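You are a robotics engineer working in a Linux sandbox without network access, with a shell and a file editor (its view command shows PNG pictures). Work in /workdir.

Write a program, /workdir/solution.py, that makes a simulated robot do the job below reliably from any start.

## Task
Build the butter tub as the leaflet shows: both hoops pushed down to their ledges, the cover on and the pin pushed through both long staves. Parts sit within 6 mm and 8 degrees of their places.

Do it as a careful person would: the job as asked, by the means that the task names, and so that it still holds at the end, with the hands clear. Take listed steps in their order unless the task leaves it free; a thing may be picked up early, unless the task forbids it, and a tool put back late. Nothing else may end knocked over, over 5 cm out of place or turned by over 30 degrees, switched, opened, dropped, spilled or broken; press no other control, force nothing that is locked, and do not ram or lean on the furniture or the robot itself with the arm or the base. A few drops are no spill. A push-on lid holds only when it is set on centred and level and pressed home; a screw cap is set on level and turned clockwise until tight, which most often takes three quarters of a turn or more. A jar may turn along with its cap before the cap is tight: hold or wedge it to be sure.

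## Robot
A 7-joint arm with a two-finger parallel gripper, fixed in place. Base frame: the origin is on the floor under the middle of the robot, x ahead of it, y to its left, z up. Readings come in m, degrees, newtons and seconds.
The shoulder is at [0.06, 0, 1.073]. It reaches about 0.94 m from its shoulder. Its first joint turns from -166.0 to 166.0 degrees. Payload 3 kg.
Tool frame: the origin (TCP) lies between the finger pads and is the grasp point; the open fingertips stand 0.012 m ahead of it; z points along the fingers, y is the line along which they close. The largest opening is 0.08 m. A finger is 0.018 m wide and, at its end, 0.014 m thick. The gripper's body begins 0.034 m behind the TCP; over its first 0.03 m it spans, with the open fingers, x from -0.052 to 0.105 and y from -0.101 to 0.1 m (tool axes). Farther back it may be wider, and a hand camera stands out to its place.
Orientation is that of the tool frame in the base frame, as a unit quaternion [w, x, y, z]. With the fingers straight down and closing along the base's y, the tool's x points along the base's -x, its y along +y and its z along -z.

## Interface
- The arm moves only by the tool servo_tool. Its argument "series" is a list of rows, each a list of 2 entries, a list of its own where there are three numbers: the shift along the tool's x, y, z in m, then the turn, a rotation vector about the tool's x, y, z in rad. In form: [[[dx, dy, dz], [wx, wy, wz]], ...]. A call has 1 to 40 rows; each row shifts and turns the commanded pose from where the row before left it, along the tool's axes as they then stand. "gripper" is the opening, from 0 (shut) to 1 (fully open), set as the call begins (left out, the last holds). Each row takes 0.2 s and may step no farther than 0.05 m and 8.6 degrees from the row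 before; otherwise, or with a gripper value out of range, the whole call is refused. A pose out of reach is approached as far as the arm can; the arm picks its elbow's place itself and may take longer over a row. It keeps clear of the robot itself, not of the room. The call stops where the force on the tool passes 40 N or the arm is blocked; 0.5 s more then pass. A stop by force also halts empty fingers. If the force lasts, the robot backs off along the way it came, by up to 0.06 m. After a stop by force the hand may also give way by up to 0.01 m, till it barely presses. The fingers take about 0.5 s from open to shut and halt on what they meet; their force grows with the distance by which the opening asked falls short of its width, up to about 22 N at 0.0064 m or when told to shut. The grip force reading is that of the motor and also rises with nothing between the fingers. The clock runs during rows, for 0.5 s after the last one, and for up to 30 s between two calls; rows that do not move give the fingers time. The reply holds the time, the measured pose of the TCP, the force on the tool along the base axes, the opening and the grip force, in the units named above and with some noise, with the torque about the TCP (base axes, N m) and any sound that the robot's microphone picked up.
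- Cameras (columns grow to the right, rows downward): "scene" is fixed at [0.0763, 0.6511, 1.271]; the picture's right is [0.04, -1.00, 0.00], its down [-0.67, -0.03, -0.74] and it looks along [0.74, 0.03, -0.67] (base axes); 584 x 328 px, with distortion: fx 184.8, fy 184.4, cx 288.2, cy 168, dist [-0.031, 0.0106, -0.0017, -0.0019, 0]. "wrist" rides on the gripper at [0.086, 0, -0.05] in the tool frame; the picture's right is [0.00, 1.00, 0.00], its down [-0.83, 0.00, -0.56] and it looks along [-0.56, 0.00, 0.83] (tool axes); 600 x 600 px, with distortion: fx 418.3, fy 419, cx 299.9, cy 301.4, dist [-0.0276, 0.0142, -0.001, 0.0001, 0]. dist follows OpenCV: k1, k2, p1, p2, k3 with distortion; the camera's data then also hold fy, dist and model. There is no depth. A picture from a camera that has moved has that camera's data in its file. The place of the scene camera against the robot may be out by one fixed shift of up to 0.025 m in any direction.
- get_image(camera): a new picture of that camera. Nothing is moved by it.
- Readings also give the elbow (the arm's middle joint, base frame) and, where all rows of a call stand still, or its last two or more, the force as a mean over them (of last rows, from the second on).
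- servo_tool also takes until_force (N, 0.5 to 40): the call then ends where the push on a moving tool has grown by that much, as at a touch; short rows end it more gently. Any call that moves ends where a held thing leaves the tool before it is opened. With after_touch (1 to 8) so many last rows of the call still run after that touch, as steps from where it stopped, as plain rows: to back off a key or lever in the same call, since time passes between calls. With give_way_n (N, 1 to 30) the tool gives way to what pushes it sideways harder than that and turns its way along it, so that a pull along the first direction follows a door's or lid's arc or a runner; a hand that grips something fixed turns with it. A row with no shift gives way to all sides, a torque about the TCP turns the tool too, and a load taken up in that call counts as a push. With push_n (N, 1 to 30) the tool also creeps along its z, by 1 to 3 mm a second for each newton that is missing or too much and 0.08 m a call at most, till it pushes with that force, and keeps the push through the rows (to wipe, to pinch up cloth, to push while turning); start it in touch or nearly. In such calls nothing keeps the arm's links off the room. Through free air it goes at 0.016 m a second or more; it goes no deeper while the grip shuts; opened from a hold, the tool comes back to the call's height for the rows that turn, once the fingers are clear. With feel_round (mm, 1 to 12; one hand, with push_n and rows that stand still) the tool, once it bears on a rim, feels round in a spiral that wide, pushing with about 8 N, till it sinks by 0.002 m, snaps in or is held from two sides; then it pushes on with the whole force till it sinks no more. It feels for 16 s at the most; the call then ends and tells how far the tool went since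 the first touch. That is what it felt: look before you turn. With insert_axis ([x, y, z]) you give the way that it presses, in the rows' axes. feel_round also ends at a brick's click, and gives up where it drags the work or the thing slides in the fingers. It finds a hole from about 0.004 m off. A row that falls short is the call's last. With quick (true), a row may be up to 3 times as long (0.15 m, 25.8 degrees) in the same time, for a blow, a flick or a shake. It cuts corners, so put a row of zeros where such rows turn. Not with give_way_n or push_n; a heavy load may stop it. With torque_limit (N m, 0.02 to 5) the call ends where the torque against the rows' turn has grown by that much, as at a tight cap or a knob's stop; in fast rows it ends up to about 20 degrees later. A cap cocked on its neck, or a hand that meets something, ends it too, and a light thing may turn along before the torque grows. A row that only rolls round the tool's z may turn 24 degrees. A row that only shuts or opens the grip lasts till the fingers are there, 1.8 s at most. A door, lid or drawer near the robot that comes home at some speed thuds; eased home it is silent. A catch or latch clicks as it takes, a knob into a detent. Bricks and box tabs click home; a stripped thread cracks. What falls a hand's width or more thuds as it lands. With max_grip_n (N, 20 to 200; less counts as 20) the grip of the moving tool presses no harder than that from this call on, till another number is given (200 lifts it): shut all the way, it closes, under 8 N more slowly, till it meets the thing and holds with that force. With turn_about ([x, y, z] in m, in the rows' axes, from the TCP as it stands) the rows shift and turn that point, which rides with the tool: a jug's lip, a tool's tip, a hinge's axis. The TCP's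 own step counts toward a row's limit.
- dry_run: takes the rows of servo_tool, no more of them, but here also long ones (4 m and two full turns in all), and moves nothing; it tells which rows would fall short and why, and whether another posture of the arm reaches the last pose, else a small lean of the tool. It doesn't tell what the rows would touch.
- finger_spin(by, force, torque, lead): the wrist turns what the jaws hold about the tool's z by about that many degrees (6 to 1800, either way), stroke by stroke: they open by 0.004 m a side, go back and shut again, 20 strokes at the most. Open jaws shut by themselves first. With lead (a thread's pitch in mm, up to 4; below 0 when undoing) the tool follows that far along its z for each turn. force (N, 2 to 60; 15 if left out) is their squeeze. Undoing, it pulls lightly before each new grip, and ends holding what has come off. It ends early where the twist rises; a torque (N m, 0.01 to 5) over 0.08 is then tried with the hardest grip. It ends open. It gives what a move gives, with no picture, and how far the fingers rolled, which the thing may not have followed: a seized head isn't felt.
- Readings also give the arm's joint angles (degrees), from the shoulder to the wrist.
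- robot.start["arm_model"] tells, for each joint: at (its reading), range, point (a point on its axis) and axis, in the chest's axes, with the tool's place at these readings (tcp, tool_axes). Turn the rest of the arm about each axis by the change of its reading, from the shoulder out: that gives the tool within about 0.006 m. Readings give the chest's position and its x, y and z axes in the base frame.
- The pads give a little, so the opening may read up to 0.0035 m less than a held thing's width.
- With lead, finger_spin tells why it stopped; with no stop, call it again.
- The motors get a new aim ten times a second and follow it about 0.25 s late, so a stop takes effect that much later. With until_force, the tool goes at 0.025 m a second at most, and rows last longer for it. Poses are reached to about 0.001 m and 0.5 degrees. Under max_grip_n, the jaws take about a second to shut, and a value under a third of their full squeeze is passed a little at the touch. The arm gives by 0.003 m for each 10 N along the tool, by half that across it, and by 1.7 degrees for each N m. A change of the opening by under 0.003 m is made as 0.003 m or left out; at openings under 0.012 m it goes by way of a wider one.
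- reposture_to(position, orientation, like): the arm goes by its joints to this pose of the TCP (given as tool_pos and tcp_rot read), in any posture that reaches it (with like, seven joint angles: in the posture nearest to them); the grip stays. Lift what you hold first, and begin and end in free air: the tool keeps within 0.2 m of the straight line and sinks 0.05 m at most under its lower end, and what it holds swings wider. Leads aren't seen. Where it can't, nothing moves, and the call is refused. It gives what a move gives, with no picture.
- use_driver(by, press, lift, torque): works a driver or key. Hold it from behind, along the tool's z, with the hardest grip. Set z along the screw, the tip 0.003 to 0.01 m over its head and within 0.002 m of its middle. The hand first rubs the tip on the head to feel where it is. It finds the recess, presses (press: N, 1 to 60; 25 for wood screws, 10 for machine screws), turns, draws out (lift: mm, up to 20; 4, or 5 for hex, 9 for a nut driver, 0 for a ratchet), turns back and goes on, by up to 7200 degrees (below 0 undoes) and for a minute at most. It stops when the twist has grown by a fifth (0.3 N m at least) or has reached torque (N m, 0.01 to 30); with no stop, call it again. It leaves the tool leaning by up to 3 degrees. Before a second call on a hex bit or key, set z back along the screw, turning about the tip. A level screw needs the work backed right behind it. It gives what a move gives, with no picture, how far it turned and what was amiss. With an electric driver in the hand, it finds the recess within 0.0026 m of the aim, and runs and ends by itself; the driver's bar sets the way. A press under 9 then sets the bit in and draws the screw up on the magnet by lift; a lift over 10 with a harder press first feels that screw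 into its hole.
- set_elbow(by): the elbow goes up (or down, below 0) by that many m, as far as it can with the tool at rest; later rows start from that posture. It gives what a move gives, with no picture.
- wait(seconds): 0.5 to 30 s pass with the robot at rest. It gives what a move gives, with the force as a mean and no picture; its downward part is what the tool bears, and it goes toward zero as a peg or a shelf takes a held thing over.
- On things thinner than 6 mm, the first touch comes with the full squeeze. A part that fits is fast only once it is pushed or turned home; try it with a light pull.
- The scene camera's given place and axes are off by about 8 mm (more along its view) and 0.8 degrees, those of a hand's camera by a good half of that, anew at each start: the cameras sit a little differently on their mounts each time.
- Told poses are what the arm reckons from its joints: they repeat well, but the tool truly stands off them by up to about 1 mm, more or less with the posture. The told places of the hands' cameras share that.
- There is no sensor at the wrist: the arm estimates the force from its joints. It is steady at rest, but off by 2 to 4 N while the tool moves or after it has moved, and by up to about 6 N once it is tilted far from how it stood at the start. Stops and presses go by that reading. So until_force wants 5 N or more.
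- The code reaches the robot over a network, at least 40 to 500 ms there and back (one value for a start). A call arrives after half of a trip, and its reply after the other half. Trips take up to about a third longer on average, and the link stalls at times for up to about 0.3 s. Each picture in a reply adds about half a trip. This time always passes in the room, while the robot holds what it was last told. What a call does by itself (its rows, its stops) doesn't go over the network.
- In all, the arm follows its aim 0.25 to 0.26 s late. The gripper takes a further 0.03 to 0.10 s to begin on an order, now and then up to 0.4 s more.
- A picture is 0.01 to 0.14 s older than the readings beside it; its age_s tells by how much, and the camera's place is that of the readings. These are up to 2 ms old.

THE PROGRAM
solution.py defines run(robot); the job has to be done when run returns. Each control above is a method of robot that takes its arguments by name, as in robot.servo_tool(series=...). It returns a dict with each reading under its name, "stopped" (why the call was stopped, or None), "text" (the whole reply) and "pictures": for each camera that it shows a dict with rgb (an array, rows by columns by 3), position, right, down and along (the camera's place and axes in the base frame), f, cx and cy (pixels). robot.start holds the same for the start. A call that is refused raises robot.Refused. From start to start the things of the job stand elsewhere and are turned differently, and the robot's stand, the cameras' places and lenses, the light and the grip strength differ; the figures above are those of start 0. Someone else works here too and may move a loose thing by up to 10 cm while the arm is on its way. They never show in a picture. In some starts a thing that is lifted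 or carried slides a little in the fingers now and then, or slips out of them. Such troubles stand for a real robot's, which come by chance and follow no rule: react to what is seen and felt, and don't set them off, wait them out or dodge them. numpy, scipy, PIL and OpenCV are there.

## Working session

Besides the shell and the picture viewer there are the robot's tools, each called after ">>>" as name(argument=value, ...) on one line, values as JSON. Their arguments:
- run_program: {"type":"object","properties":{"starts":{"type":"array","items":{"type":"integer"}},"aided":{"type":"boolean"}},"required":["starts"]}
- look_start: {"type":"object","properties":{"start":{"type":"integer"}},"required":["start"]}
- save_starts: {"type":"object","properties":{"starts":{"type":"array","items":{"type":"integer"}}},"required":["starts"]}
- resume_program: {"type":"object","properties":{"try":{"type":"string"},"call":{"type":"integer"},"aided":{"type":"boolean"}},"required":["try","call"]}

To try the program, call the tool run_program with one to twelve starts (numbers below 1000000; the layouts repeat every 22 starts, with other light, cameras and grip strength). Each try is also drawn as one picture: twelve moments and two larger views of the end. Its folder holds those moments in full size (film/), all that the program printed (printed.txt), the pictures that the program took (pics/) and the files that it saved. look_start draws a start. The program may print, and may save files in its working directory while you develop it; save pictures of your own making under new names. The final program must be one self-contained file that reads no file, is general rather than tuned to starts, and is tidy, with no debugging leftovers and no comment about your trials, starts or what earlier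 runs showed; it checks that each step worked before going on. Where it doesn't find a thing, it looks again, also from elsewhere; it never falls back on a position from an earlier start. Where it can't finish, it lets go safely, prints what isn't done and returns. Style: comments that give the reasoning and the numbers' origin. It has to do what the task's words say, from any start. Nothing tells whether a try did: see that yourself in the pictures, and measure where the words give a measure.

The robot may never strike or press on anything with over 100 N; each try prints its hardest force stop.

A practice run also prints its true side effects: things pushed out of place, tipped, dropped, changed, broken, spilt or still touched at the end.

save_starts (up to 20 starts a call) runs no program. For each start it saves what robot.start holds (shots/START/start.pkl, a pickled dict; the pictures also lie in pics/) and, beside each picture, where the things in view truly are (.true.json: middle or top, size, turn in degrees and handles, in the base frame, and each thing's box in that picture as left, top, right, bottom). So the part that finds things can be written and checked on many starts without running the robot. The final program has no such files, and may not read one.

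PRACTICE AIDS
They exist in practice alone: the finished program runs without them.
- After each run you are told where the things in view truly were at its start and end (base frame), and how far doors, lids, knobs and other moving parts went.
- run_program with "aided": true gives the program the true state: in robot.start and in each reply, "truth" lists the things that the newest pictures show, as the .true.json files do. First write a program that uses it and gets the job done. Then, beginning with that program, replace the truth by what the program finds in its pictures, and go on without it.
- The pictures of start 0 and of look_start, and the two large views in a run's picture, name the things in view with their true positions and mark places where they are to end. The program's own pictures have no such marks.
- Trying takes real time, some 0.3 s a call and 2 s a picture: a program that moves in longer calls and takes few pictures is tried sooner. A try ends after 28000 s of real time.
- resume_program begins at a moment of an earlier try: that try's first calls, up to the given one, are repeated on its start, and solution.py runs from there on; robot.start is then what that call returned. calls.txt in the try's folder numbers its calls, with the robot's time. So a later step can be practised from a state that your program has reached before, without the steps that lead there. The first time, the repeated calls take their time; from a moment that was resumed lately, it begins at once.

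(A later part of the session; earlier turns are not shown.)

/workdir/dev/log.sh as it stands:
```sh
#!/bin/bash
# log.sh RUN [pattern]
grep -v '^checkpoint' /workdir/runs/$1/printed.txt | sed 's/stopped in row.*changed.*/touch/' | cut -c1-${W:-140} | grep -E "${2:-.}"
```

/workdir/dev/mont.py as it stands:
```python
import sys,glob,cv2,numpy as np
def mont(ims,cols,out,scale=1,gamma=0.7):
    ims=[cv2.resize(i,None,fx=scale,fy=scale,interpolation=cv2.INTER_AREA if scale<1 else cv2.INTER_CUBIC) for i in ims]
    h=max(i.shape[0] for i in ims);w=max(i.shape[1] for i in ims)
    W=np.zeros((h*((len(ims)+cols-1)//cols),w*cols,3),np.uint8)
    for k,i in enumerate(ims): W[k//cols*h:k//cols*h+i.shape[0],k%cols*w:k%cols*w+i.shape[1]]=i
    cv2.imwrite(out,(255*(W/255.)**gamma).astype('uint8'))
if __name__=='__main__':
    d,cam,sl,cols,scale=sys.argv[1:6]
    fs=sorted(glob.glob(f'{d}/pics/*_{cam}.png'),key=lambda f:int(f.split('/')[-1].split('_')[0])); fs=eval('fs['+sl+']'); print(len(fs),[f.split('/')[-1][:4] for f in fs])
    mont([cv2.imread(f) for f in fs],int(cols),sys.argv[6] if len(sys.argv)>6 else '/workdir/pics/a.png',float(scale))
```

```bash
cd /workdir/dev; cat src/82_places.py src/84_plans.py
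```

```text
# ------------------------------------------------------------------ places, and sliding what cannot be gripped

BOARD_AREA = np.array([(-430, -215), (430, 115)]) * MM
TABLE_AREA = np.array([(-570, -232), (560, 260)]) * MM      # what there is of the table round the board
SHORT_TOP, LONG_TOP = GROOVE_FLOOR + SHORT.height, GROOVE_FLOOR + LONG.height
# Heights over the board: the hoops' lower rims on their ledges, the cover's plug within the staves.
HOME = {LIGHT_HOOP: 0.059, DARK_HOOP: 0.102, COVER: SHORT_TOP - 8 * MM}


def within(points, area, margin=0.0):
    return ((points[..., :2] > area[0] + margin) & (points[..., :2] < area[1] - margin)).all(-1)


def groove_place(scene, k, out=0.0, aside=0.0, along=0.0):
    """The k-th of ten places round the tub, leaning by so many degrees and shifted along the groove.

    The stave comes from outside, where its bevels have room, but steeply: then it wedges
    its neighbours aside, whereas a level push would slide the tub.
    """
    turn = k * 36 * DEG
    local = pose(rot(2, turn + along / GROOVE_RADIUS)) @ pose(p=(GROOVE_RADIUS, 0, GROOVE_FLOOR))
    local = local @ nudged(np.eye(4), np.array([7, 0, 12]) * MM, np.array([0, 0, 0, -aside, out, 0]) * DEG)
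    outside = 0.08 * UP + 0.016 * level_dir(turn)
    return Place(scene.tub, local, [0.028 * UP, outside, outside + 0.01 * UP], 0.05 * out, name=k)


def groove_places(scene, k):
    """A stave that leans outward rights itself when let go; one that leans inward may stay so.

    It goes midway between two neighbours, and keeps 0.9 of the joint's 1.4 mm from a single one.
    Next to a long stave, a lean out and away from it makes room for the hand's body.
    """
    offsets = {side: apply(inv(groove_place(scene, j).T) @ scene.built[j].T, 0.1 * UP)[1]
               for side, j in ((-1, (k - 1) % 10), (1, (k + 1) % 10)) if j in scene.built}
    along = (np.mean(list(offsets.values())) if len(offsets) == 2
             else sum(side * min(0, side * offset + 0.5 * MM) for side, offset in offsets.items()))
    away = {1: 1, 4: -1}.get(k % 5)
    return [groove_place(scene, k, 0.7, 0, along)] + ([groove_place(scene, k, 2, away, along)] if away and len(offsets) < 2 else [])


def final_places(scene, shape):
    """Where a hoop, the cover or the pin is let go. The tub slides before the arm feels a level push, so their way in is watched."""
    def on_long_staves(*point):
        return [apply(inv(scene.tub.T) @ scene.built[k].T, np.array(point) * MM) for k in (0, 5)]

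    if shape is PIN:
        # Along the line between the two holes, till the head is 1.5 mm from the stave.
        # The hand looks once the tip is through the first hole, and again before the second.
        near, far = on_long_staves(8, 0, HOLE_HEIGHT / MM)
        back = unit(near - far)
        return [Place(scene.tub, pose(axes(back, -UP), near - 0.1435 * back), [d * back for d in (0.036, 0.082, 0.13, 0.158)],
                      name=shape, slack=3 * MM, beyond=0, watched=True)]
    # The cover ends pressed home. A hoop is led over the short staves till the inner finger is about to meet them.
    end = HOME[shape] if shape is COVER else SHORT_TOP - 6 * MM
    shorts = np.mean([apply(inv(scene.tub.T) @ scene.built[k].T, SHORT.height * UP) for k in range(10)], 0) * [1, 1, 0]
    longs = np.mean(on_long_staves(0, 0, LONG.height / MM), 0) * [1, 1, 0]
    entry = [longs - shorts + (LONG_TOP + height - end) * UP for height in (-0.014, 0.012)]
    return [Place(scene.tub, pose(p=shorts + end * UP), entry, name=shape, slack=3 * MM, watched=True,
                  **({"beyond": 7 * MM, "force": 15} if shape is COVER else {"beyond": 0}))]


def pushing_way(scene, shape, sides):
    """A posture over a hoop and the tool's poses down to its ledge, from the first of these sides that has room; or None.

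    The shut fingers lie along the hoop, with their inner edge 3.6 mm in from its rim and so 1 mm off
    the staves. The hand leans out so that its body clears them too.
    """
    obstacles = scene.obstacles(*(p for p in scene.built.values() if p.shape is not LONG))
    for side, lean in product(sides, np.array([15, 22]) * DEG):
        R = axes((-np.sin(lean), 0, -np.cos(lean)), (1, 0, 0))
        edge = np.array([shape.radius - 1.35 * MM, 0, HOME[shape] + 0.017 + 3.6 * MM * np.tan(lean)])
        home = scene.tub.T @ pose(rot(2, side * DEG)) @ pose(R, edge - R @ (-9 * MM, 0, 12 * MM))
        above = shifted(home, (SHORT_TOP + 0.035 - edge[2]) * UP)
        way = between(above, shifted(home, -7 * MM * UP), 0.015, 1)
        if gaps(placed(way, hand_boxes(0.0)), obstacles).min() > 2 * MM:
            for q in postures(above)[::7][:4]:
                down = follow(q, way)
                if down is not None and gaps(link_boxes(down), obstacles).min() > 0.012:
                    return q, above, home
    return None


def place_of(scene, part):
    """The name of the place that a part is in, or None. A hoop has its place once it is round the long staves."""
    shape, T = part.shape, inv(scene.tub.T) @ part.T
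    if shape in STAVES:
        k = int(round(heading(T[:3, 3]) / (36 * DEG))) % 10
        there = np.all(np.less(apart(part.T, groove_place(scene, k).T), (5 * MM, 7 * DEG)))
        return k if there and shape is stave_for(k) else None
    if shape is PIN:
        ends = apply(T, [(0, 0, 0), (0, 0, 0.145)]) - (GROOVE_FLOOR + HOLE_HEIGHT) * UP
        there = norm(ends[:, 1:], axis=1).max() < 0.01 and abs(ends[1, 0] - 0.064) < 5 * MM and ends[0, 0] < -0.07
    elif shape is COVER:
        there = norm(T[:3, 3] - HOME[shape] * UP) < 4 * MM and T[2, 2] > np.cos(4 * DEG)
    else:
        there = norm(T[:2, 3]) < 0.012 and HOME[shape] - 0.01 < T[2, 3] < LONG_TOP - 0.005 and T[2, 2] > np.cos(20 * DEG)
    return shape if there else None


def finished_tub(scene):
    """The boxes of all ten staves in their places."""
    return boxes_of([Part(stave_for(k), groove_place(scene, k).T) for k in range(10)])


def is_free(place, part, scene, margin):
    """Whether the loose parts leave room for this part in the place and on its way in."""
    others = np.concatenate([scene.clutter, boxes_of([p for p in scene.loose if p is not part])])
    poses = shifted(place.T, np.array([np.zeros(3)] + place.entry))
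    return gaps(placed(poses, part.shape.boxes), others).min() > margin


def slot_places(scene, part):
    """The free slots of the racks: a stave stands in one while the hand takes a new grip."""
    places = [Place(scene.board, pose(rot(2, turn), (x * MM, y * MM, 0)) @ pose(p=(-7 * MM, 0, 0)), [0.045 * UP], 1.0)
              for x, y, turn in product(RACK_SLOTS, RACK_ROWS, (0, np.pi))]
    places = [place for place in places if is_free(place, part, scene, 7 * MM)]
    lying = [p.middle for p in scene.loose if p is not part and p.shape in STAVES and p.T[2, 2] < 0.9]
    for place in places:        # a stave that stands is in the way of those that lie near
        place.cost += sum(0.15 * np.exp(-norm((middle - place.T[:3, 3])[:2]) / 0.08) for middle in lying)
        place.cost += 6 * max(0, out_from_shoulder(place.T[:3, 3]) - 0.66)
    return places


def resting(shape, flat_down=True):
    """The pose of a part that lies on the plane z = 0 with its middle over the origin and its length along x."""
    if shape is PIN:                            # on its head and its tip
        R, support = rot(1, 88 * DEG), (9.9, 0, 145)
    elif shape in STAVES and flat_down:
        R, support = axes((1, 0, 0), UP), (0, 0, 0)
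    elif shape in STAVES:                       # on its thickest step and its top
        R, support = rot(1, 90 * DEG + np.arctan(6 * MM / (shape.height - 0.057))), (14, 0, 52)
    else:
        R, support = np.eye(3), (0, 0, 0)
    return pose(R, -np.r_[(R @ shape.middle)[:2], (R @ support)[2] * MM])


def lying_places(scene, part, avoid=()):
    """Roomy places to lay a part on the board, in good reach, clear of the tub and far from the points to avoid."""
    shape, board = part.shape, scene.board
    x, y = np.meshgrid(np.arange(-0.41, 0.42, 0.025), np.arange(-0.2, 0.11, 0.025))
    spots = np.c_[x.ravel(), y.ravel(), 0 * x.ravel()]
    spots = spots[norm(spots - apply(inv(board.T), scene.tub.T[:3, 3]), axis=1) > 0.15]
    others = np.concatenate([scene.clutter, board.boxes[1:], boxes_of(scene.parts(part, board)), finished_tub(scene)])
    base = 2 * np.abs(out_from_shoulder(apply(board.T, spots)) - 0.55)
    for point in avoid:
        base += np.exp(-norm((apply(board.T, spots) - point)[:, :2], axis=1) / 0.08)
    places = []
    turns = np.arange(1 if shape in HOOPS else 12) * 30 * DEG
    for flat_down, turn in product((True, False)[:1 + (shape in STAVES)], turns):
        local = pose(rot(2, turn), spots) @ resting(shape, flat_down)
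        room = gaps(placed(board.T @ local, shape.boxes), others, 0.045).min(1)
        on_board = within(apply(local, shape.points[::5]), BOARD_AREA, -6 * MM).all(1)
        cost = np.where(on_board & (room > 7 * MM), base + 20 * (0.045 - room), np.inf)
        for _ in range(2):
            k = cost.argmin()
            if cost[k] < np.inf:
                places.append(Place(board, local[k], [0.05 * UP], 2 + cost[k], slack=0.015))
                cost[norm(spots - spots[k], axis=1) < 0.08] = np.inf
    return sorted(places, key=lambda place: place.cost)


def slides(scene, part):
    """Level motions that bring a lying part to where the fingers have room beside it, the shortest first.

    Each is the motion, the pose in which the part should come to lie, and whether it sinks on the way.
    """
    shape, board = part.shape, scene.board
    lie = resting(shape, part.T[2, 0] > 0)
    length = 0 if shape is COVER else 2
    yaw = heading(board.T[:3, :3].T @ part.T[:3, length])
    steps = np.array([np.zeros(3)] + [d * MM * level_dir(a) for d in (12, 24, 38, 55, 80, 115, 160, 220)
                                      for a in np.r_[np.arange(16) * np.pi / 8, yaw, yaw + np.pi]])
    turns = np.array([0, -10, 10, -22, 22, -38, 38, -60, 60]) * DEG
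    steps, turns = np.repeat(steps, len(turns), 0), np.tile(turns, len(steps))
    spots = apply(inv(board.T), part.middle) * [1, 1, 0] + steps
    ends = pose(rot(2, yaw + turns), spots) @ lie
    rim = apply(ends, shape.points[::5])
    # It has to end with its middle well on the board, or wholly on the table.
    on_board = within(spots, BOARD_AREA, 0.024) & (part.middle[2] > board.T[2, 3] + 2 * MM)
    on_table = ~within(rim, BOARD_AREA, -2 * MM).any(1) & within(rim, TABLE_AREA).all(1)
    ends = board.T @ shifted(ends, -BOARD_THICKNESS * on_table[:, None] * UP)
    others = scene.parts(part)
    standing = np.concatenate([scene.clutter, boxes_of([p for p in others if p is not board]), board.boxes[1:]])
    live = np.flatnonzero(on_board | on_table)
    live = live[gaps(placed(ends[live], shape.boxes), standing).min(1) > MM]

    def motions(share):
        R = rot(2, share * turns[live])
        return pose(R, part.middle - R @ part.middle + share * steps[live] @ board.T[:3, :3].T)

    fixed = np.concatenate([solid(others), scene.tub.boxes])
    least = min(gaps(placed(part.T, shape.core), fixed).min() - 0.7 * MM, MM)
    for share in (0.1, 0.2, 0.35, 0.5, 0.65, 0.8, 1):
        live = live[gaps(placed(motions(share) @ part.T, shape.core), fixed).min(1) > least]
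    # The room for the fingers beside the best few places along its length.
    sides = np.array([box((x - 11, x + 11), (side * 24, side * 45), (3, 40))
                      for x in np.linspace(-0.7, 0.7, 5) * shape.size / MM for side in (-1, 1)])
    frames = board.T @ pose(rot(2, yaw + turns[live]), spots[live] - BOARD_THICKNESS * on_table[live, None] * UP)
    room = gaps(placed(frames, sides), np.concatenate([standing, board.boxes[:1]]), 0.02)
    room = np.sort(room.reshape(len(live), 5, 2).min(2), 1)[:, -3:]
    cost = (norm(steps[live], axis=1) / 0.1 + np.abs(turns[live]) / (50 * DEG) + (room < 2 * MM).sum(1) * 0.5
            + 6 * np.maximum(0, out_from_shoulder(frames[:, :3, 3]) - 0.68))
    moves = motions(1)
    return [(moves[k], ends[live[k]], abs(apply(ends[live[k]], shape.middle)[2] - part.middle[2]) > 2 * MM)
            for k in np.argsort(cost) if room[k, -1] > 2 * MM]


def finger_path(scene, part, motion):
    """A posture over the part and the tool's poses by which the shut fingertips press on it and slide it; or None."""
    shape = part.shape
    if shape in STAVES and part.T[2, 0] > 0:
        points = [(14, 0, 30), (11, 0, 75), (8, 0, shape.height / MM - 17)]
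    elif shape in STAVES:                       # between the two places on which it rests
        points = [(0, 0, z) for z in np.linspace(66, shape.height / MM - 22, 3)]
    else:
        points = [(x, 0, 32) for x in (-22, 0, 22)] if shape is COVER else [(0, 0, z) for z in (40, 90, 158)]
    points = apply(part.T, np.array(points) * MM) + (shape is PIN) * np.outer((5, 5, 9.9), UP) * MM
    length = part.T[:3, 0 if shape is COVER else 2]
    turn = to_rotvec(motion[:3, :3])[2]
    # Pressed where it moves the most, the part turns with the fingers.
    order = np.argsort(-norm(apply(motion, points) - points, axis=1)) if abs(turn) > DEG else (1, 0, 2)
    tool, obstacles = hand_boxes(0.0), scene.obstacles(part)
    for lean, point, across in product((0, 18, -18, 32, -32), points[list(order)], (0, 90)):
        for closing in (rot(2, (across + flip) * DEG) @ unit(length * [1, 1, 0]) for flip in (0, 180)):
            way = from_rotvec(lean * DEG * closing) @ -UP
            side = np.cross(closing, way)
            start = pose(axes(way, side), point - 0.012 * way + 9 * MM * np.sign(np.round(side[2], 3)) * side)
            R = rot(2, np.linspace(0, turn, 9))
            moved = np.linspace(part.middle, apply(motion, part.middle), 9)
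            path = pose(R, moved - R @ part.middle) @ start
            above = shifted(start, 0.04 * UP)
            route_poses = np.concatenate([between(above, start, 0.02, 1), path, [shifted(path[-1], 0.04 * UP)]])
            if gaps(placed(route_poses, tool), obstacles).min() > 1.5 * MM:
                for q in postures(above)[::9][:3]:
                    if follow(q, route_poses) is not None:
                        return q, path
    return None
# ------------------------------------------------------------------ choosing the next move


class Move:
    """A part to be carried by a plan (the holds to take it and to set it down), or to be slid by a motion."""

    def __init__(self, part, plan=None, motion=None, end=None, sinks=False):
        self.part, self.plan, self.motion, self.sinks = part, plan, motion, sinks
        self.end = plan[-1].T if plan else end


@contextmanager
def supposing(part, T):
    actual, part.T = part.T, T
    try:
        yield
    finally:
        part.T = actual


def carry(scene, part, places, then=None, extra=NO_BOXES):
    """The best move of the part to one of the places after which then() holds. With places None, any way to take it."""
    obstacles = np.concatenate([scene.obstacles(part), extra])
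    starts, grasps = picks(part, scene.parts(part), obstacles)
    if not starts or places is None:
        plan = cheapest([starts], obstacles)
        return plan and Move(part, plan)
    ends = drops(part.shape, grasps, places() if callable(places) else places, obstacles)
    for _ in range(5):
        plan = cheapest([starts, ends], obstacles)
        if not plan:
            break
        with supposing(part, plan[1].T):
            if then is None or then():
                return Move(part, plan)
        ends = [hold for hold in ends if apart(hold.T, plan[1].T)[0] > 0.02 or apart(hold.T, plan[1].T)[1] > 20 * DEG]
    return None


def slide(scene, part, then):
    """The shortest slide of a lying part after which then() holds."""
    if part.shape in HOOPS or (part.shape is not COVER and abs(part.T[2, 2]) > 0.5):
        return None
    refused = []
    for motion, end, sinks in slides(scene, part):
        if len(refused) < 40 and all(np.any(np.greater(apart(end, T), (0.02, 14 * DEG))) for T in refused):
            with supposing(part, end):
                good = then()
            if good and finger_path(scene, part, motion):
                return Move(part, motion=motion, end=end, sinks=sinks)
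            refused.append(end)
    return None


def stations(scene, part):
    """Where a part can wait: a stave in a slot, the others on the board."""
    return slot_places(scene, part) if part.shape in STAVES else lying_places(scene, part)


def first(moves):
    return next(filter(None, moves), None)


def uppermost(parts):
    return sorted(parts, key=lambda p: 0.02 * len(p.failed) - p.middle[2])


def moves_toward(scene, parts, goals):
    """Ever longer ways to bring one of the parts to a goal; the first move of each, or None."""
    def ready(part):
        return carry(scene, part, goals)

    def nearly_ready(part):
        return carry(scene, part, lambda: goals + stations(scene, part))

    for part in parts:
        yield ready(part)
    for part in parts:
        yield carry(scene, part, lambda: stations(scene, part), lambda: ready(part))
    for part in (p for p in parts if p.shape in STAVES and not nearly_ready(p)):
        yield carry(scene, part, lambda: lying_places(scene, part), lambda: nearly_ready(part))


def set_aside(scene, part, avoid, then=None):
    """A move that takes a part well away from a point."""
    def away(places):
        for place in places:
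            place.cost += 2 * np.exp(-norm((place.T[:3, 3] - avoid)[:2]) / 0.12)
        return [place for place in places if norm((apply(place.T, part.shape.middle) - part.middle)[:2]) > 0.03]

    return ((part.shape in STAVES and carry(scene, part, lambda: away(slot_places(scene, part)), then))
            or carry(scene, part, lambda: away(lying_places(scene, part, [avoid])), then))


def neighbours(scene, part, reach=0.14):
    """The loose parts round a part, the nearest first; those that were moved before come later."""
    near = [(gaps(part.boxes, other.boxes, reach).min(), other) for other in scene.loose if other is not part]
    return [other for gap, other in sorted(near, key=lambda n: n[0] + 0.04 * n[1].shoves)
            if gap < reach and other.shoves < 3]


def moves_to_free(scene, parts):
    """Moves that let the hand get at one of the parts: by sliding it, or by taking its neighbours away."""
    def shove(other, part, then=None):
        move = set_aside(scene, other, part.middle, then)
        other.shoves += bool(move)
        return move

    shut_in = [part for part in parts if not carry(scene, part, None)] or parts
    for part in shut_in:
        for other in neighbours(scene, part)[:4]:
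            with supposing(other, shifted(other.T, UP)):
                helps = carry(scene, part, None)
            if helps:
                yield shove(other, part, lambda: carry(scene, part, None))
    for part in shut_in:
        for other in neighbours(scene, part, 2 * MM):
            if other.middle[2] > part.middle[2]:
                yield shove(other, part)
        yield slide(scene, part, lambda: carry(scene, part, None))
    for part in shut_in:
        for other in neighbours(scene, part):
            yield shove(other, part)
    for part in shut_in:
        for other in neighbours(scene, part, 0.05):
            yield slide(scene, other, lambda: carry(scene, other, None))


def next_move(scene, shape, goals):
    """The next move toward one of the goals, or None. Where the hand has no room there, it is made, or the margins are cut."""
    def has_room(*without):
        obstacles = scene.obstacles(*without)
        return cheapest([drops(shape, grasps_of(shape), goals, obstacles)], obstacles)

    parts = uppermost(p for p in scene.loose if p.shape is shape)
    move = first(moves_toward(scene, parts, goals))
    if not move and not has_room():
        if has_room(*scene.loose):
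            return first(set_aside(scene, other, scene.tub.middle, has_room) for other in neighbours(scene, scene.tub, 0.2))
        for goal in goals:
            goal.squeeze = 2.5 * MM
        move = first(moves_toward(scene, parts, goals))
    return move or first(moves_to_free(scene, parts))


def clearing_move(scene):
    """Before the staves go in: a move for a part that they would touch, or would shut in."""
    tub = finished_tub(scene)
    for part in uppermost(p for p in scene.loose if p.shoves < 2):
        gap = gaps(part.boxes, tub, 0.15).min()
        if gap < 0.025 or (gap < 0.15 and not carry(scene, part, None, extra=tub)):
            move = set_aside(scene, part, scene.tub.middle, lambda: carry(scene, part, None, extra=tub))
            if not move and gap < 0.05:
                move = slide(scene, part, lambda: gaps(part.boxes, tub).min() > 0.025 and carry(scene, part, None, extra=tub))
            if move:
                part.shoves += 1
                return move
    return None
```

```bash
cd /workdir/dev; cat src/86_hand.py src/90_job.py
```

```text
# ------------------------------------------------------------------ handling the parts


class Hand:
    """Takes, carries, sets down and slides parts. Each step is checked by touch or by sight."""

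    def __init__(self, scene):
        self.scene, self.arm = scene, scene.arm
        self.part = self.grip = self.width = None       # what it holds, and that part's pose in the tool frame

    @property
    def boxes(self):
        held = placed(self.grip, self.part.shape.boxes) if self.part else NO_BOXES
        return np.concatenate([hand_boxes(self.arm.opening), held])

    def go(self, q, goal):
        travel(self.arm, q, goal, self.boxes, self.scene.obstacles(self.part))

    def glance(self, part, views):
        """A last look, for someone may have moved the part meanwhile. Gives the small motion by which its pose changed."""
        scene, view, before = self.scene, self.arm.picture(), part.T
        here = scene.refit(part, [view], (4, 3, 2))
        if here.shown > 150 and (here.score < 0.3 or norm(here.middle - part.middle) > 6 * MM):
            scene.views = []
            raise Trouble(f"the {part.shape.name} seems to have moved")
        part.T = scene.refit(part, views + [view], (3, 2, 2)).T
        scene.views = []
        return part.T @ inv(before)

    def take(self, part, hold, views):
        arm = self.arm
        opening = opening_for(hold.width, PLAY)
        arm.grip(opening)
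        goal = hold.T @ hold.grasp
        self.go(hold.q_empty, shifted(goal, hold.way))
        goal = self.glance(part, views) @ goal
        part.failed.append(inv(part.T) @ goal)
        # Where the bite is small, the fingertips go on till they feel what the part lies on.
        deeper = 2.5 * MM * hold.shallow
        arm.servo(shifted(goal, hold.way))
        if arm.feel(goal, shifted(goal, -deeper * UP)) < deeper + 2.5 * MM:
            arm.grip(0)
            self.width = hold.width
            if self.is_gripping():
                self.part, self.grip = part, inv(arm.T) @ part.T
                return self.lift(hold)
            arm.grip(opening)
        arm.feel(shifted(goal, hold.way), force=15)
        raise Trouble(f"the fingers did not get hold of the {part.shape.name}")

    def is_gripping(self):
        # The pads give by up to 3.5 mm.
        return max(self.width - 5 * MM, 0.35 * self.width) < self.arm.opening < self.width + 2.5 * MM

    def lift(self, hold):
        """Lift the part free, and see that it still sits well enough in the fingers to be carried."""
        arm, part, start, way, gripped = self.arm, self.part, self.arm.T, hold.laden[-1], self.grip
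        if arm.feel(shifted(start, 0.3 * way), force=14) > 4 * MM and self.is_gripping():
            arm.servo(start)
            self.let_go(hold.way)
            raise Trouble(f"the {part.shape.name} is caught on something")
        arm.servo(shifted(start, way), step=0.015)
        if not self.measure():
            arm.feel(start, force=6)
            self.let_go(hold.way)
            self.scene.look_round(part.middle)
            raise Trouble(f"the {part.shape.name} was not to be seen in the fingers")
        if apart(inv(gripped), inv(self.grip))[0] > 6 * MM and point_gaps(arm.T[None, :3, 3], part.boxes).min() > 3 * MM:
            raise Trouble(f"the {part.shape.name} has slid to the ends of the fingers")

    def measure(self):
        """See how the part sits in the fingers, for it may slide or swing. Gives the view, if it shows that."""
        arm, part, view = self.arm, self.part, self.arm.picture(with_fingers=True)
        if not self.is_gripping():
            self.part = None
            self.scene.forget(part)
            self.let_go(0.03 * UP)
            self.scene.look_round(arm.T[:3, 3], 0.16)
            raise Trouble(f"the {part.shape.name} slipped out of the fingers")
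        cover = np.concatenate([placed(arm.T, grown(fingers(arm.opening + MM), -0.5 * MM)), solid(self.scene.built.values())])
        held = held_pose(part.shape, arm.T, self.grip, view, cover)
        if held:
            self.grip, part.T = inv(arm.T) @ held.T, held.T
        return held and view

    def bring(self, places):
        """Carry the part to where the way into the best of the places begins; gives the hold and a view from there."""
        obstacles = self.scene.obstacles(self.part)
        for _ in range(3):
            planned = inv(self.grip)
            grasp = Grasps(planned[None], np.array([self.width]), np.zeros(1), np.zeros(1), np.zeros(1, bool))
            plan = first(cheapest([drops(self.part.shape, grasp, places, obstacles, squeeze)], obstacles)
                         for squeeze in (0, 1.5 * MM, 3 * MM))
            if not plan:
                break
            try:
                self.go(plan[0].q_laden, shifted(plan[0].T @ planned, plan[0].laden[-1]))
            finally:
                view = self.measure()
            if not view:
                break
            if np.all(np.less(apart(planned, inv(self.grip)), (2 * MM, 2 * DEG))):
                return plan[0], view
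        raise Trouble(f"held as it is, the {self.part.shape.name} cannot be put there")

    def put(self, places):
        """Set the part down in one of the places, and let go once it is felt to rest there. Gives the place."""
        arm, part = self.arm, self.part
        # If it catches on an edge, it tries a little to each side.
        for aside in ((0, 0), (0, 0), (1.5, 0), (-1.5, 0), (0, 1.5), (0, -1.5)):
            hold, view = self.bring(places)
            place, places = hold.place, [hold.place]
            if place.frame is self.scene.tub and not self.sees_tub(view):
                raise Trouble("the tub is not where it was")
            if self.enter(place, pose(p=(*np.multiply(aside, MM), 0)) @ inv(place.T) @ hold.T):
                part.T, part.failed = arm.T @ self.grip, []
                self.let_go(hold.way)
                return place
        raise Trouble(f"the {part.shape.name} does not go in")

    def sees_tub(self, view):
        """Refit the tub to a view past the held part."""
        self.part.T = self.arm.T @ self.grip
        in_front = np.concatenate([placed(self.arm.T, fingers(self.arm.opening)), self.part.boxes])
        return self.scene.refit_tub([view], grown(in_front, MM))

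    def enter(self, place, local):
        """Lead the held part to this pose in the place's frame. If it does not get there, lead it out again and give False."""
        arm, back = self.arm, unit(place.entry[0])
        offsets, passed = place.entry[::-1] + [np.zeros(3)], [arm.aim]
        for leg in list(zip(offsets, offsets[1:])) if place.watched else [offsets]:
            last, grip = leg[-1] is offsets[-1], self.grip
            way = [shifted(place.T @ local @ inv(grip), offset) for offset in leg]
            arm.feel(*way, shifted(way[-1], -last * place.beyond * back), force=place.force if last else 6, step=0.004)
            passed += way
            off = arm.T[:3, 3] - way[-1][:3, 3]
            if dot(off, back) > place.slack or norm(np.cross(off, back)) > 3 * MM or not self.is_gripping():
                break
            view = place.watched and self.measure()
            if view and not (self.sees_tub(view) and np.all(np.less(apart(grip, self.grip), (5 * MM, 4 * DEG)))):
                break
        else:
            return True
        arm.feel(*[T for T in passed[:0:-1] if dot(T[:3, 3] - arm.T[:3, 3], back) > -MM], passed[0], force=15)
        return False

    def put_anyhow(self):
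        """However the part may hang, lower it over the roomiest spot in reach till it touches, and let go."""
        arm, scene = self.arm, self.scene
        x, y = np.meshgrid(np.arange(-0.36, 0.37, 0.03), np.arange(-0.15, 0.06, 0.03))
        spots = apply(scene.board.T, np.c_[x.ravel(), y.ravel(), 0 * x.ravel()])
        tall = boxes_of(p for p in scene.parts(self.part) if p is scene.tub or p.middle[2] > scene.floor + 0.05)
        merit = (np.minimum(point_gaps(spots, np.concatenate([scene.clutter, tall])).min(1), 0.2)
                 + np.minimum(point_gaps(spots, boxes_of(scene.parts(self.part, scene.board))).min(1), 0.07)
                 - np.maximum(0, out_from_shoulder(spots) - 0.62) - 0.1 * norm(spots - arm.T[:3, 3], axis=1))
        spot = spots[merit.argmax()]
        above = pose(axes(-UP, arm.T[:3, 0] - arm.T[:3, 2]), spot + 0.2 * UP)
        try:
            options = np.concatenate([postures(above @ pose(rot(2, a * DEG)))[:1] for a in range(0, 360, 45)])
            q = options[np.abs(options - arm.q).max(1).argmin()]
            self.go(q, tool_pose(q))
        finally:
            arm.feel(shifted(arm.T, (spot[2] + 0.012 - arm.T[2, 3]) * UP), force=6)
            scene.forget(self.part)
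            self.let_go(0.06 * UP)
        scene.look_round(spot)

    def let_go(self, way):
        self.arm.grip(opening_for(self.width, RELEASE))
        self.part = None
        self.arm.feel(shifted(self.arm.aim, way), force=15)

    def withdraw(self):
        """End with an empty hand, clear of the work."""
        if self.part:
            self.put_anyhow()
        if self.scene.board:
            self.scene.rise()

    def straighten(self, stave, place):
        """Close the fingers round the top of a leaning stave, where that top belongs."""
        arm, play = self.arm, 0.013
        grasps = grasps_of(stave.shape)
        grasps = grasps[(grasps.width < 9 * MM) & (grasps.T[:, 2, 2] < -0.97)]
        obstacles = self.scene.obstacles(stave)
        plan = cheapest([holds(place.T, grasps, play, [MM * UP], obstacles)], obstacles)
        if plan:
            goal, self.width = place.T @ plan[0].grasp, plan[0].width
            arm.grip(opening_for(self.width, play))
            self.go(plan[0].q_empty, shifted(goal, plan[0].way))
            if arm.feel(goal) < 2.5 * MM:
                arm.grip(0)
                stave.T = place.T
            self.let_go(plan[0].way)

    def push_hoop(self, shape, sides):
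        """Push a hoop down from one of these sides. Gives how far over its ledge it stays, or None if there is no way."""
        arm, found = self.arm, pushing_way(self.scene, shape, sides)
        if not found:
            return None
        q, above, home = found
        arm.grip(0)
        self.go(q, above)
        arm.feel(shifted(home, -7 * MM * UP), force=10, step=0.004)
        height = arm.T[2, 3] - home[2, 3] + 1.5 * MM        # the pads and the ledge give by that much
        arm.servo(above)
        return height

    def slide(self, move, views):
        """Press the shut fingertips on a lying part, whose pads grip better than wood on wood, and slide it."""
        arm, part = self.arm, move.part
        found = finger_path(self.scene, part, move.motion)
        if not found:
            raise Trouble(f"the fingers cannot get at the {part.shape.name} to slide it")
        q, path = found
        arm.grip(0)
        self.go(q, shifted(path[0], 0.04 * UP))
        self.glance(part, views)
        arm.feel(shifted(path[0], -7 * MM * UP), force=6, step=0.004)
        height = arm.T[2, 3] - path[0, 2, 3]
        if abs(height) < 6 * MM:
            if move.sinks:
                arm.servo(rest=3, push_n=8)
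                arm.servo(*shifted(path[1:], height * UP), step=0.003, turn=2 * DEG, push_n=8)
            else:
                # The arm gives by 3 mm for each 10 N, so this presses with about 8 N.
                arm.servo(shifted(path[0], (height - 2 * MM) * UP))
                arm.feel(*shifted(path[1:], (height - 2 * MM) * UP), force=15)
        arm.aim = arm.T
        done = norm((arm.T[:3, 3] - path[-1, :3, 3])[:2]) < 0.01
        part.T = move.end if done else pose(arm.T[:3, :3], np.r_[arm.T[:2, 3], path[0, 2, 3]]) @ inv(path[0]) @ part.T
        arm.servo(shifted(arm.T, 0.04 * UP))


def held_pose(shape, tool, grip, view, cover):
    """The held part as fitted to one view, from its last grip and from ways in which it may have slipped; or None."""
    def attempt(T, reaches):
        return rate(fit(Part(shape, T), [view], cover, reaches, LOOSE / 4), [view], cover)

    def slipped(swings, tilts, shifts):
        return np.array([tool @ pose(rot(1, swing * DEG) @ rot(0, tilt * DEG), (x * MM, 0, z * MM)) @ grip
                         for swing, tilt, (x, z) in product(swings, tilts, shifts)])

    def likeliest(guesses, count):
        i = np.flatnonzero(shape.crease)[::2]
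        along = shape.along[i] @ np.swapaxes(guesses[:, :3, :3], 1, 2)
        value, shown = view.evidence(apply(guesses, shape.points[i]), along, view.broad_edges())
        merit = np.minimum(value, 1).sum(1) / (shown.sum(1) + 0.3 * len(i))
        return [attempt(T, (8, 5, 3, 2, 2)) for T in guesses[np.argsort(-merit)[:count]]]

    def best(fits, least):
        # The part has to lie between the pads.
        fits = [f for f in fits if f.score > least and point_gaps(apply(tool, [0.008 * UP]), f.boxes).min() < 0.011]
        return max(fits, key=lambda f: f.gain, default=None)

    near = [attempt(tool @ grip, reaches) for reaches in ((4, 3, 2, 2), (12, 8, 5, 3, 2, 2))]
    if not best(near, 0.66):
        down = -tool[2, [0, 2]]
        shifts = [d * down + step for d in range(0, 25, 3) for step in ((0, 0), (3, 0), (-3, 0), (0, 3), (0, -3))]
        near += likeliest(slipped(range(-9, 10, 3), range(-8, 9, 2), shifts), 20)
    ticks = np.arange(-15, 16, 3)
    return (best(near, 0.55) or best(likeliest(slipped(np.arange(-90, 91, 2.5), [0], list(product(ticks, ticks))), 15), 0.6)
            or best(near, 0.45))
# ------------------------------------------------------------------ the job


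class Job:
    def __init__(self, robot):
        self.arm = Arm(robot)
        self.scene = Scene(self.arm)
        self.hand = Hand(self.scene)

    def make(self, move, goals):
        """Make a planned move from what a close look shows. Gives the place that the part went to, if it was carried."""
        scene, hand, part = self.scene, self.hand, move.part
        views = scene.check(part)
        if move.plan is None:
            hand.slide(move, views)
            scene.check(part)
            return None
        place = move.plan[1].place
        places = [goal for goal in goals if goal.name == place.name] or [place]
        move = carry(scene, part, places)
        if not move:
            raise Trouble(f"seen closely, the {part.shape.name} cannot be taken as planned")
        hand.take(part, move.plan[0], views)
        return hand.put(places)

    def recover(self):
        """After a trouble, what the hand holds is put somewhere safe, and the tub is looked at anew."""
        scene, hand = self.scene, self.hand
        if not hand.part:
            return
        for choose in (stations, lying_places):
            if hand.part:
                places = choose(scene, hand.part)
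                for place in places:
                    place.cost += 10 * norm(place.T[:3, 3] - hand.part.middle)
                with reported():
                    hand.put(places)
        if hand.part:
            hand.put_anyhow()
        self.check_tub()

    def check_tub(self):
        """Look whether the staves stand in their places; in doubt, look again from all sides."""
        scene = self.scene
        scene.sort_out()
        views = scene.look_into_tub()
        doubtful = scene.review_tub(views, 0.3) and LIGHT_HOOP not in scene.built
        if doubtful or not all(scene.update(scene.built[shape], views) for shape in (COVER, PIN) if shape in scene.built):
            scene.look_round(scene.tub.middle)
        scene.sort_out()

    def straighten_staves(self):
        """A stave that leans inward by over 2.5 degrees is in its neighbour's way, so it is set upright."""
        scene = self.scene
        for k, stave in scene.built.items():
            place = groove_place(scene, k, 0.7)
            if apply(inv(place.T) @ stave.T, stave.shape.height * UP)[0] < -0.045 * stave.shape.height:
                self.hand.straighten(stave, place)

    def next_stave(self):
        """One move toward the next stave of the leaflet: the two long ones, those at the back, those in front.

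        Of the short ones, those beside a long one come first, while their other side is still free.
        """
        scene = self.scene
        empty = [k for k in (0, 5, 1, 4, 2, 3, 6, 9, 7, 8) if k not in scene.built]
        shape = stave_for(empty[0])
        goals = [place for k in (empty[:1] if shape is SHORT else empty) if stave_for(k) is shape
                 for place in groove_places(scene, k)]
        move = (not scene.built and clearing_move(scene)) or next_move(scene, shape, goals)
        if not move:
            scene.look_everywhere()
            raise Trouble(f"no {shape.name} can be taken")
        place = self.make(move, goals)
        if place and place.name is not None:
            self.check_tub()
            self.straighten_staves()

    def fit_part(self, shape):
        """One move toward putting a hoop, the cover or the pin on the tub."""
        scene = self.scene
        goals = final_places(scene, shape)
        move = next_move(scene, shape, goals)
        if not move:
            scene.look_everywhere()
            raise Trouble(f"the {shape.name} cannot be taken")
        if self.make(move, goals) in goals:
            self.check_tub()

    def push_hoop(self, shape):
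        """A hoop that is pushed on one side locks, so it is pushed from four sides in turn, till it is felt on its ledge on all."""
        scene, heights = self.scene, []
        for sides in 3 * [(234, 252, 270), (54, 72, 90), (306, 288, 270), (126, 108, 90)]:
            heights.append(self.hand.push_hoop(shape, sides))
            felt = [height for height in heights[-4:] if height is not None]
            if len(heights) >= 4 and felt and max(felt) < 2.5 * MM:
                break
        else:
            raise Trouble(f"the {shape.name} does not go down to its ledge")
        if max(felt) < -4 * MM:
            scene.forget(scene.built[shape])
            scene.look_round(scene.tub.middle)
            raise Trouble(f"the {shape.name} is not on the tub")
        scene.pushed.add(shape)
        self.check_tub()

    def steps_left(self):
        """What the leaflet still asks for, in its order: the words for each step and the way to get on with it."""
        scene = self.scene
        steps = [("finding the parts", scene.survey, self.scene.surveyed),
                 ("the staves", self.next_stave, all(k in scene.built for k in range(10)))]
        for shape in HOOPS + (COVER, PIN):
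            steps.append((f"putting the {shape.name} on", partial(self.fit_part, shape), shape in scene.built))
            if shape in HOOPS:
                steps.append((f"pushing the {shape.name} down", partial(self.push_hoop, shape), shape in scene.pushed))
        return [(words, step) for words, step, done in steps if not done]

    def build(self):
        """Ten staves need about twenty moves. The job is given up after twelve times that many, or 25 moves without progress."""
        best, idle = np.inf, 0
        for _ in range(240):
            left = self.steps_left()
            still = len(left) - len(self.scene.built)
            best, idle = min(best, still), (idle + 1) * (still >= best)
            if not left or idle > 25:
                break
            with reported():
                left[0][1]()
            with reported():
                self.recover()


@contextmanager
def reported():
    try:
        yield
    except Trouble as trouble:
        print(f"Trouble: {trouble}.")


def run(robot):
    job = Job(robot)
    job.build()
    with reported():
        job.hand.withdraw()
    left = [words for words, _ in job.steps_left()]
    print(f"Not done: {', '.join(left)}." if left else "The tub is built.")
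```

```bash
cd /workdir/dev; cat lib.py; cat v.py; W=220 ./log.sh 024_start0 | sed -n '1,200p' | tail -70
```

```text
import glob,json,os,sys,time,pickle
os.environ.setdefault('OMP_NUM_THREADS','1'); os.environ.setdefault('OPENBLAS_NUM_THREADS','1')
for _f in sorted(glob.glob('/workdir/dev/src/*.py')):
    exec(compile(open(_f).read(),_f,'exec'))
from mont import mont
np.set_printoptions(precision=4,suppress=True,linewidth=170)
SCANS=['007_start0','007_start7']+['008_start%d'%s for s in (111,112,113,114,115,119,120,121,123,128)]
def load(run,mount=None,opening=0.08,only=None):
    mount=mount or Mount(); out=[]
    for f in sorted(glob.glob(f'/workdir/runs/{run}/pics/*_wrist.png'),key=lambda f:int(f.split('/')[-1].split('_')[0])):
        name=int(f.split('/')[-1].split('_')[0])
        if only is not None and name not in only: continue
        p=json.load(open(f[:-4]+'.json')); p['rgb']=cv2.imread(f)[...,::-1].copy(); v=View(p,mount,opening); v.name=name; out.append(v)
    return out
def truth(run): return json.load(open(f'/workdir/runs/{run}/truth.json'))
COLS=[(0,255,255),(255,255,0),(255,0,255),(0,255,0),(0,0,255),(255,128,0),(0,128,255),(255,255,255),(128,255,128),(255,128,128)]
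def draw(view,parts,scale=1,centre=None,half=None,lines=(),cover=True,labels=False):
    if centre is None: o=np.zeros(2); size=view.size
    else: o=view.pixels(np.asarray(centre,float))-half; size=np.array([2*half,2*half])
    M=np.array([[scale,0,-o[0]*scale],[0,scale,-o[1]*scale]],float)
    im=cv2.warpAffine(view.rgb[...,::-1].copy(),M,tuple(int(x) for x in size*scale),flags=cv2.INTER_CUBIC)
    def seg(a,b,c):
        a,b=[np.clip((view.pixels(x)-o)*scale*16,-1e6,1e6).astype(int) for x in (a,b)]
        for p,q in zip(a,b): cv2.line(im,tuple(p.tolist()),tuple(q.tolist()),c,1,cv2.LINE_AA,4)
    for k,p in enumerate(parts):
        i=seen(p,view,boxes_of([q for q in parts if q is not p and q.shape not in (BOARD,BOTTOM)]) if cover else NO_BOXES); s=p.shape
        d=s.along[i]*s.length[i,None]*0.3
        seg(apply(p.T,s.points[i]-d),apply(p.T,s.points[i]+d),COLS[k%10])
        if labels:
            u=(view.pixels(p.middle)-o)*scale
            if np.abs(u).max()<1e4: cv2.putText(im,str(k),(int(u[0]),int(u[1])),0,0.5,COLS[k%10],2)
    if len(lines): seg(lines[:,0],lines[:,1],(0,0,255))
    return im
def scan(r):
    off,tubT,bT,k=pickle.load(open(f'/workdir/runs/{r}/cal.pkl','rb')); m=Mount(); m.offset=off
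    return load(r,m)[k:],Part(BOTTOM,tubT),Part(BOARD,bT)
def tcentre(p): return apply(p.T,(0.007,0,p.shape.height/2))
def compare(staves,T,verbose=True):
    T=[x for x in T if x['name'].endswith('stave')]; used=set(); out=[]
    for k,p in enumerate(staves):
        d=[norm(tcentre(p)-x['centre']) for x in T]; j=int(np.argmin(d)); x=T[j]
        tilt=np.degrees(np.arccos(p.T[2,2])); yaw=heading(p.T[:3,0])/DEG
        ok=d[j]<0.004 and x['name']==p.shape.name and abs(tilt-x['tilt'])<2.5
        if ok: used.add(j)
        out.append(f"{k}:{'ok' if ok else 'BAD'} {p.shape.name[0]} s{p.score:.2f} l{getattr(p,'lead',0):.2f} d{d[j]*1e3:.1f} t{tilt:.0f}/{x['tilt']}"+(f" g{p.gain:.0f} b{p.face[0]:.2f} c{p.face[1][0]:.0f},{p.face[1][1]/p.face[1][0]:.2f},{p.face[1][2]/p.face[1][0]:.2f}" if hasattr(p,'face') else ''))
    if verbose: print('  ',' | '.join(out if verbose==2 else [o for o,p in zip(out,staves) if 'BAD' in o or p.score<0.62]))
    miss=[x for j,x in enumerate(T) if j not in used]
    print('   missed',[(x['name'][0],x['centre'],x['tilt']) for x in miss])
SH={s.name:s for s in (SHORT,LONG,LIGHT_HOOP,DARK_HOOP,COVER,PIN,BOTTOM,BOARD)}
def ref(r): return [Part(SH[n],T) for n,T in pickle.load(open(f'/workdir/runs/{r}/ref.pkl','rb'))]
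def residuals(items,key):
    """items: (part, view, cover). key(point mm, along)->group; prints the shift of each group in the part's frame"""
    G={}
    for p,v,cov in items:
        f=matches(p,v,cov,3)
        if not f: continue
        i,P,n,off,cl,_=f; g=pull(v,P,n)@p.T[:3,:3]
        for k,gg,o,c in zip(i,g,off,cl):
            kk=key(p.shape.points[k]*1e3,p.shape.along[k])
            if kk is not None: G.setdefault(kk,[]).append(np.r_[gg,o,c])
    for k in sorted(G):
        A=np.array(G[k]); st,H=robust_step(A[:,:3]*1e-3,A[:,3],A[:,4],np.ones(3)*1,0.7)
        print(k,len(A),'clear %.2f'%A[:,4].mean(),st.round(2),'res %.2f'%np.median(np.abs(A[:,:3]*1e-3@st-A[:,3])[A[:,4]>0.5]) if (A[:,4]>0.5).any() else '')
def planim(b,lines=(),boxes=NO_BOXES,title='',k=430):
    im=np.full((int(.85*k),int(1.4*k),3),255,np.uint8); Bi=inv(b.T)
    px=lambda P:(np.c_[(P[:,0]+.7)*k,(0.55-P[:,1])*k]).astype(np.int32)
    col=lambda z:tuple(int(c) for c in cv2.applyColorMap(np.uint8([[np.clip(z/0.27*255+15,0,255)]]),cv2.COLORMAP_JET)[0,0])
    for tips in sorted(corners(boxes),key=lambda t:t[:,2].max()):
        X=apply(Bi,tips); cv2.polylines(im,[cv2.convexHull(px(X))],True,col(X[:,2].max()),1)
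    for l in lines:
        X=apply(Bi,l); u=px(X); cv2.line(im,tuple(u[0].tolist()),tuple(u[1].tolist()),col(X[:,2].mean()),1,cv2.LINE_AA)
    u=px(apply(Bi,SHOULDER[None]))[0]; cv2.circle(im,tuple(u.tolist()),int(.79*k),(200,200,200))
    cv2.putText(im,title,(5,15),0,0.5,(0,0,0)); cv2.rectangle(im,(0,0),(im.shape[1]-1,im.shape[0]-1),(0,0,0)); return im
exec(compile(open('/workdir/dev/devkit.py').read(),'devkit','exec'))
def cp(run,n):
    return restore(f'/workdir/runs/{run}/cp_{n}.pkl',None)
def picmap(run):
    calls=[int(l.split()[0]) for l in open(f'/workdir/runs/{run}/calls.txt') if 'get_image' in l]
    names=sorted(int(f.split('/')[-1].split('_')[0]) for f in glob.glob(f'/workdir/runs/{run}/pics/*_wrist.png'))
    names=[n for n in names if n>0]
    return dict(zip(calls[::-1],names[::-1]))
def pic(run,n,mount,opening=0.008):
    return load(run,mount,opening,only=[picmap(run)[n]])[0]
from lib import *
run=sys.argv[1]; m=picmap(run)
ims=[]
for c in sys.argv[2:]:
    im=cv2.imread(f'/workdir/runs/{run}/pics/{m[int(c)]:03d}_wrist.png'); cv2.putText(im,c,(5,25),0,0.8,(0,0,255),2); ims.append(im)
mont(ims,3,'/workdir/pics/a.png',1,0.75 if len(ims)>2 else 1)
   feel short 6.4 F [-2.9 -0.1 -0.3] touch
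  [757 t1243 c3] PUSH light hoop 306 0.9
   feel short 5.2 F [-0.4  1.5  9.3] None
  [763 t1259 c3] PUSH light hoop 126 -0.8
   tub True s0.24 [-0.  -0.8 -0. ] [-0.   0.   0.1]
   tub True s0.51 [-0.1  0.  -0. ] [-0.  0.  0.]
  TUB doubt [] 0:0.56(-1.2,0.3) 1:0.57(-1.5,-0.1) 2:0.60(-1.3,0.2) 3:0.49(-1.1,-0.6) 4:0.66(-1.4,0.4) 5:0.50(-1.6,0.8) 6:0.34(-6.4,-1.1) 7:0.60(-1.1,-0.3) 8:0.42(-1.5,0.3) 9:0.62(-1.4,-0.2)
[773 t1274 c7] MOVE dark hoop (392,-163,8) up [ 0. -0.  1.] -> dark hoop (0,-0,133) c0.3
   update dark hoop True s0.69 2 [-0.   0.7 -0.1] [-0.   0.1 -0. ]
  take w5 at [66.  0. 21.] way [ 0.  0. -1.] down -1.00 
   glance [0.  0.1 0.1]
   held s0.81   [790 t1303 c7] in hand gap 3.6 True [0.1 0.5 0.8] [ 0.2  0.1 -0. ]
   held s0.71   [795 t1312 c7] in hand gap 3.6 True [-1.  -0.2 -0.5] [-0.2 -0.  -0. ]
   tub True s0.39 [-0.4  0.4 -0. ] [-0.   0.   0.1]
   held s0.68   [798 t1316 c8] in hand gap 3.6 True [0.2 0.1 0.2] [-0.  0.  0.]
   tub True s0.40 [ 0.1  0.  -0. ] [0. 0. 0.]
   held s0.59   [801 t1322 c8] in hand gap 3.6 True [-0.5  0.2  0.1] [ 0.1 -0.   0. ]
   tub True s0.47 [0.2 0.5 0. ] [0. 0. 0.]
   tub True s0.45 [ 0.1 -0.9  0. ] [0. 0. 0.]
   tub True s0.58 [-0. -0.  0.] [-0.  0. -0.]
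  TUB doubt [] 0:0.69(-1.9,-0.1) 1:0.75(-2.1,0.1) 2:0.80(-2.0,0.1) 3:0.53(-1.7,-0.3) 4:0.71(-1.5,1.1) 5:0.67(-1.8,0.9) 6:0.33(-6.8,1.3) 7:0.78(-1.4,-0.3) 8:0.59(-1.6,-0.3) 9:0.34(-0.1,-2.8)
   feel short 5.8 F [-1.8 -0.2  1.5] touch
  [818 t1352 c9] PUSH dark hoop 234 0.3
   feel short 4.8 F [ 2.1 -2.3  7.6] None
  [825 t1368 c9] PUSH dark hoop 54 -1.2
   feel short 5.5 F [-0.7 -2.6  3.2] touch
  [831 t1380 c9] PUSH dark hoop 306 -0.1
   feel short 5.4 F [ 0.2 -0.1  2. ] touch
  [838 t1396 c9] PUSH dark hoop 126 -0.6
   tub True s0.31 [0.2 0.1 0. ] [-0.   0.  -0.5]
   tub True s0.50 [-0. -0. -0.] [-0.   0.   0.1]
  TUB doubt [] 0:0.58(-2.2,0.4) 1:0.71(-1.9,0.5) 2:0.65(-2.0,0.2) 3:0.36(-1.3,-0.9) 4:0.61(-2.0,0.1) 5:0.59(-1.8,0.2) 6:0.33(-6.8,1.3) 7:0.67(-1.4,0.2) 8:0.54(-1.6,0.1) 9:0.57(-2.0,0.3)
[848 t1409 c10] MOVE cover (364,64,16) up [-0.  0.  1.] -> slide (347,47,16) cinf
   update cover True s0.55 2 [ 0.2 -0.4 -0.3] [ 0.3 -0.2 -0.4]
   glance [ 0.4  0.  -0.2]
   feel short 7.7 F [-2.1 -2.8  1.2] touch
   feel short 2.8 F [ 1.8 -0.1  4.9] None
   update cover True s0.59 2 [-0.2 -2.9 -0.2] [0.6 0.1 0.7]
[870 t1448 c11] MOVE cover (348,50,16) up [-0.    0.01  1.  ] -> None (140,-125,16) c3.6
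   update cover True s0.59 2 [-0. -0. -0.] [-0.  0.  0.]
  take w15 at [-18.   0.  34.] way [ 0.5   0.   -0.87] down -0.87 
   glance [ 0.2 -0.  -0.2]
   held s0.60   [882 t1466 c12] in hand gap 15.6 True [ 0.  -0.4 -0.1] [-1.1 -0.8  0. ]
   held s0.57   [886 t1472 c12] in hand gap 15.6 True [-0.1  0.2  0.4] [ 1.3 -0.3 -0.2]
   feel short 4.4 F [0.2 0.3 0.7] touch
[889 t1481 c12] MOVE cover (140,-125,16) up [-0.  0.  1.] -> cover (1,-0,138) c0.1
   update cover True s0.61 2 [ 1.6  1.  -0.5] [0.1 0.  0.1]
  take w15 at [ 0.  0. 32.] way [ 0.  0. -1.] down -1.00 
   glance [-0.1  0.  -0.1]
   held s0.00   [907 t1506 c13] in hand gap 15.6 False [0. 0. 0.] [0. 0. 0.]
   update cover True s0.73 6 [ 0.3 -0.4 -0.3] [0.1 0.2 0.1]
Trouble: the cover was not to be seen in the fingers.
[932 t1546 c14] MOVE cover (141,-124,16) up [-0.01  0.    1.  ] -> cover (1,-0,138) c0.2
   update cover True s0.68 2 [-0.  -0.2 -0.1] [-0.3  0.3  0.1]
  take w15 at [ 0.  0. 32.] way [ 0.  0. -1.] down -1.00 
   glance [ 0.1 -0.1 -0.1]
   held s0.00   [954 t1580 c15] in hand gap 15.6 False [0. 0. 0.] [0. 0. 0.]
   update cover True s0.70 6 [-0.1 -0.3  0.2] [ 0.2 -0.6 -0. ]
Trouble: the cover was not to be seen in the fingers.
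[979 t1621 c15] MOVE cover (142,-124,16) up [-0.  0.  1.] -> cover (1,-0,138) c0.9
   update cover True s0.67 2 [ 0.1  0.3 -0.2] [-0.2  0.1  0.1]
  take w15 at [-24.   0.  32.] way [ 0.  0. -1.] down -1.00 
Trouble: the cover seems to have moved.
[992 t1642 c15] MOVE cover (141,-124,15) up [-0.01 -0.    1.  ] -> cover (1,-0,138) c0.9
   update cover False s0.67 2 [0. 0. 0.] [0. 0. 0.]
   update cover False s0.67 6 [0. 0. 0.] [0. 0. 0.]
[1020 t1679 c18] SEARCH 7 missing {} strays 0
Trouble: the cover was not where it had been seen.
['putting the cover on', 'putting the pin on']
[('light hoop', [0.594, 0.254, 0.797], 0), ('dark hoop', [0.594, 0.255, 0.84], 1), ('tub cover', [0.694, 0.046, 0.746], 0), ('locking pin', [0.575, 0.455, 0.733], 6), ('tub bottom', [0.594, 0.254, 0.744], 0)]
```

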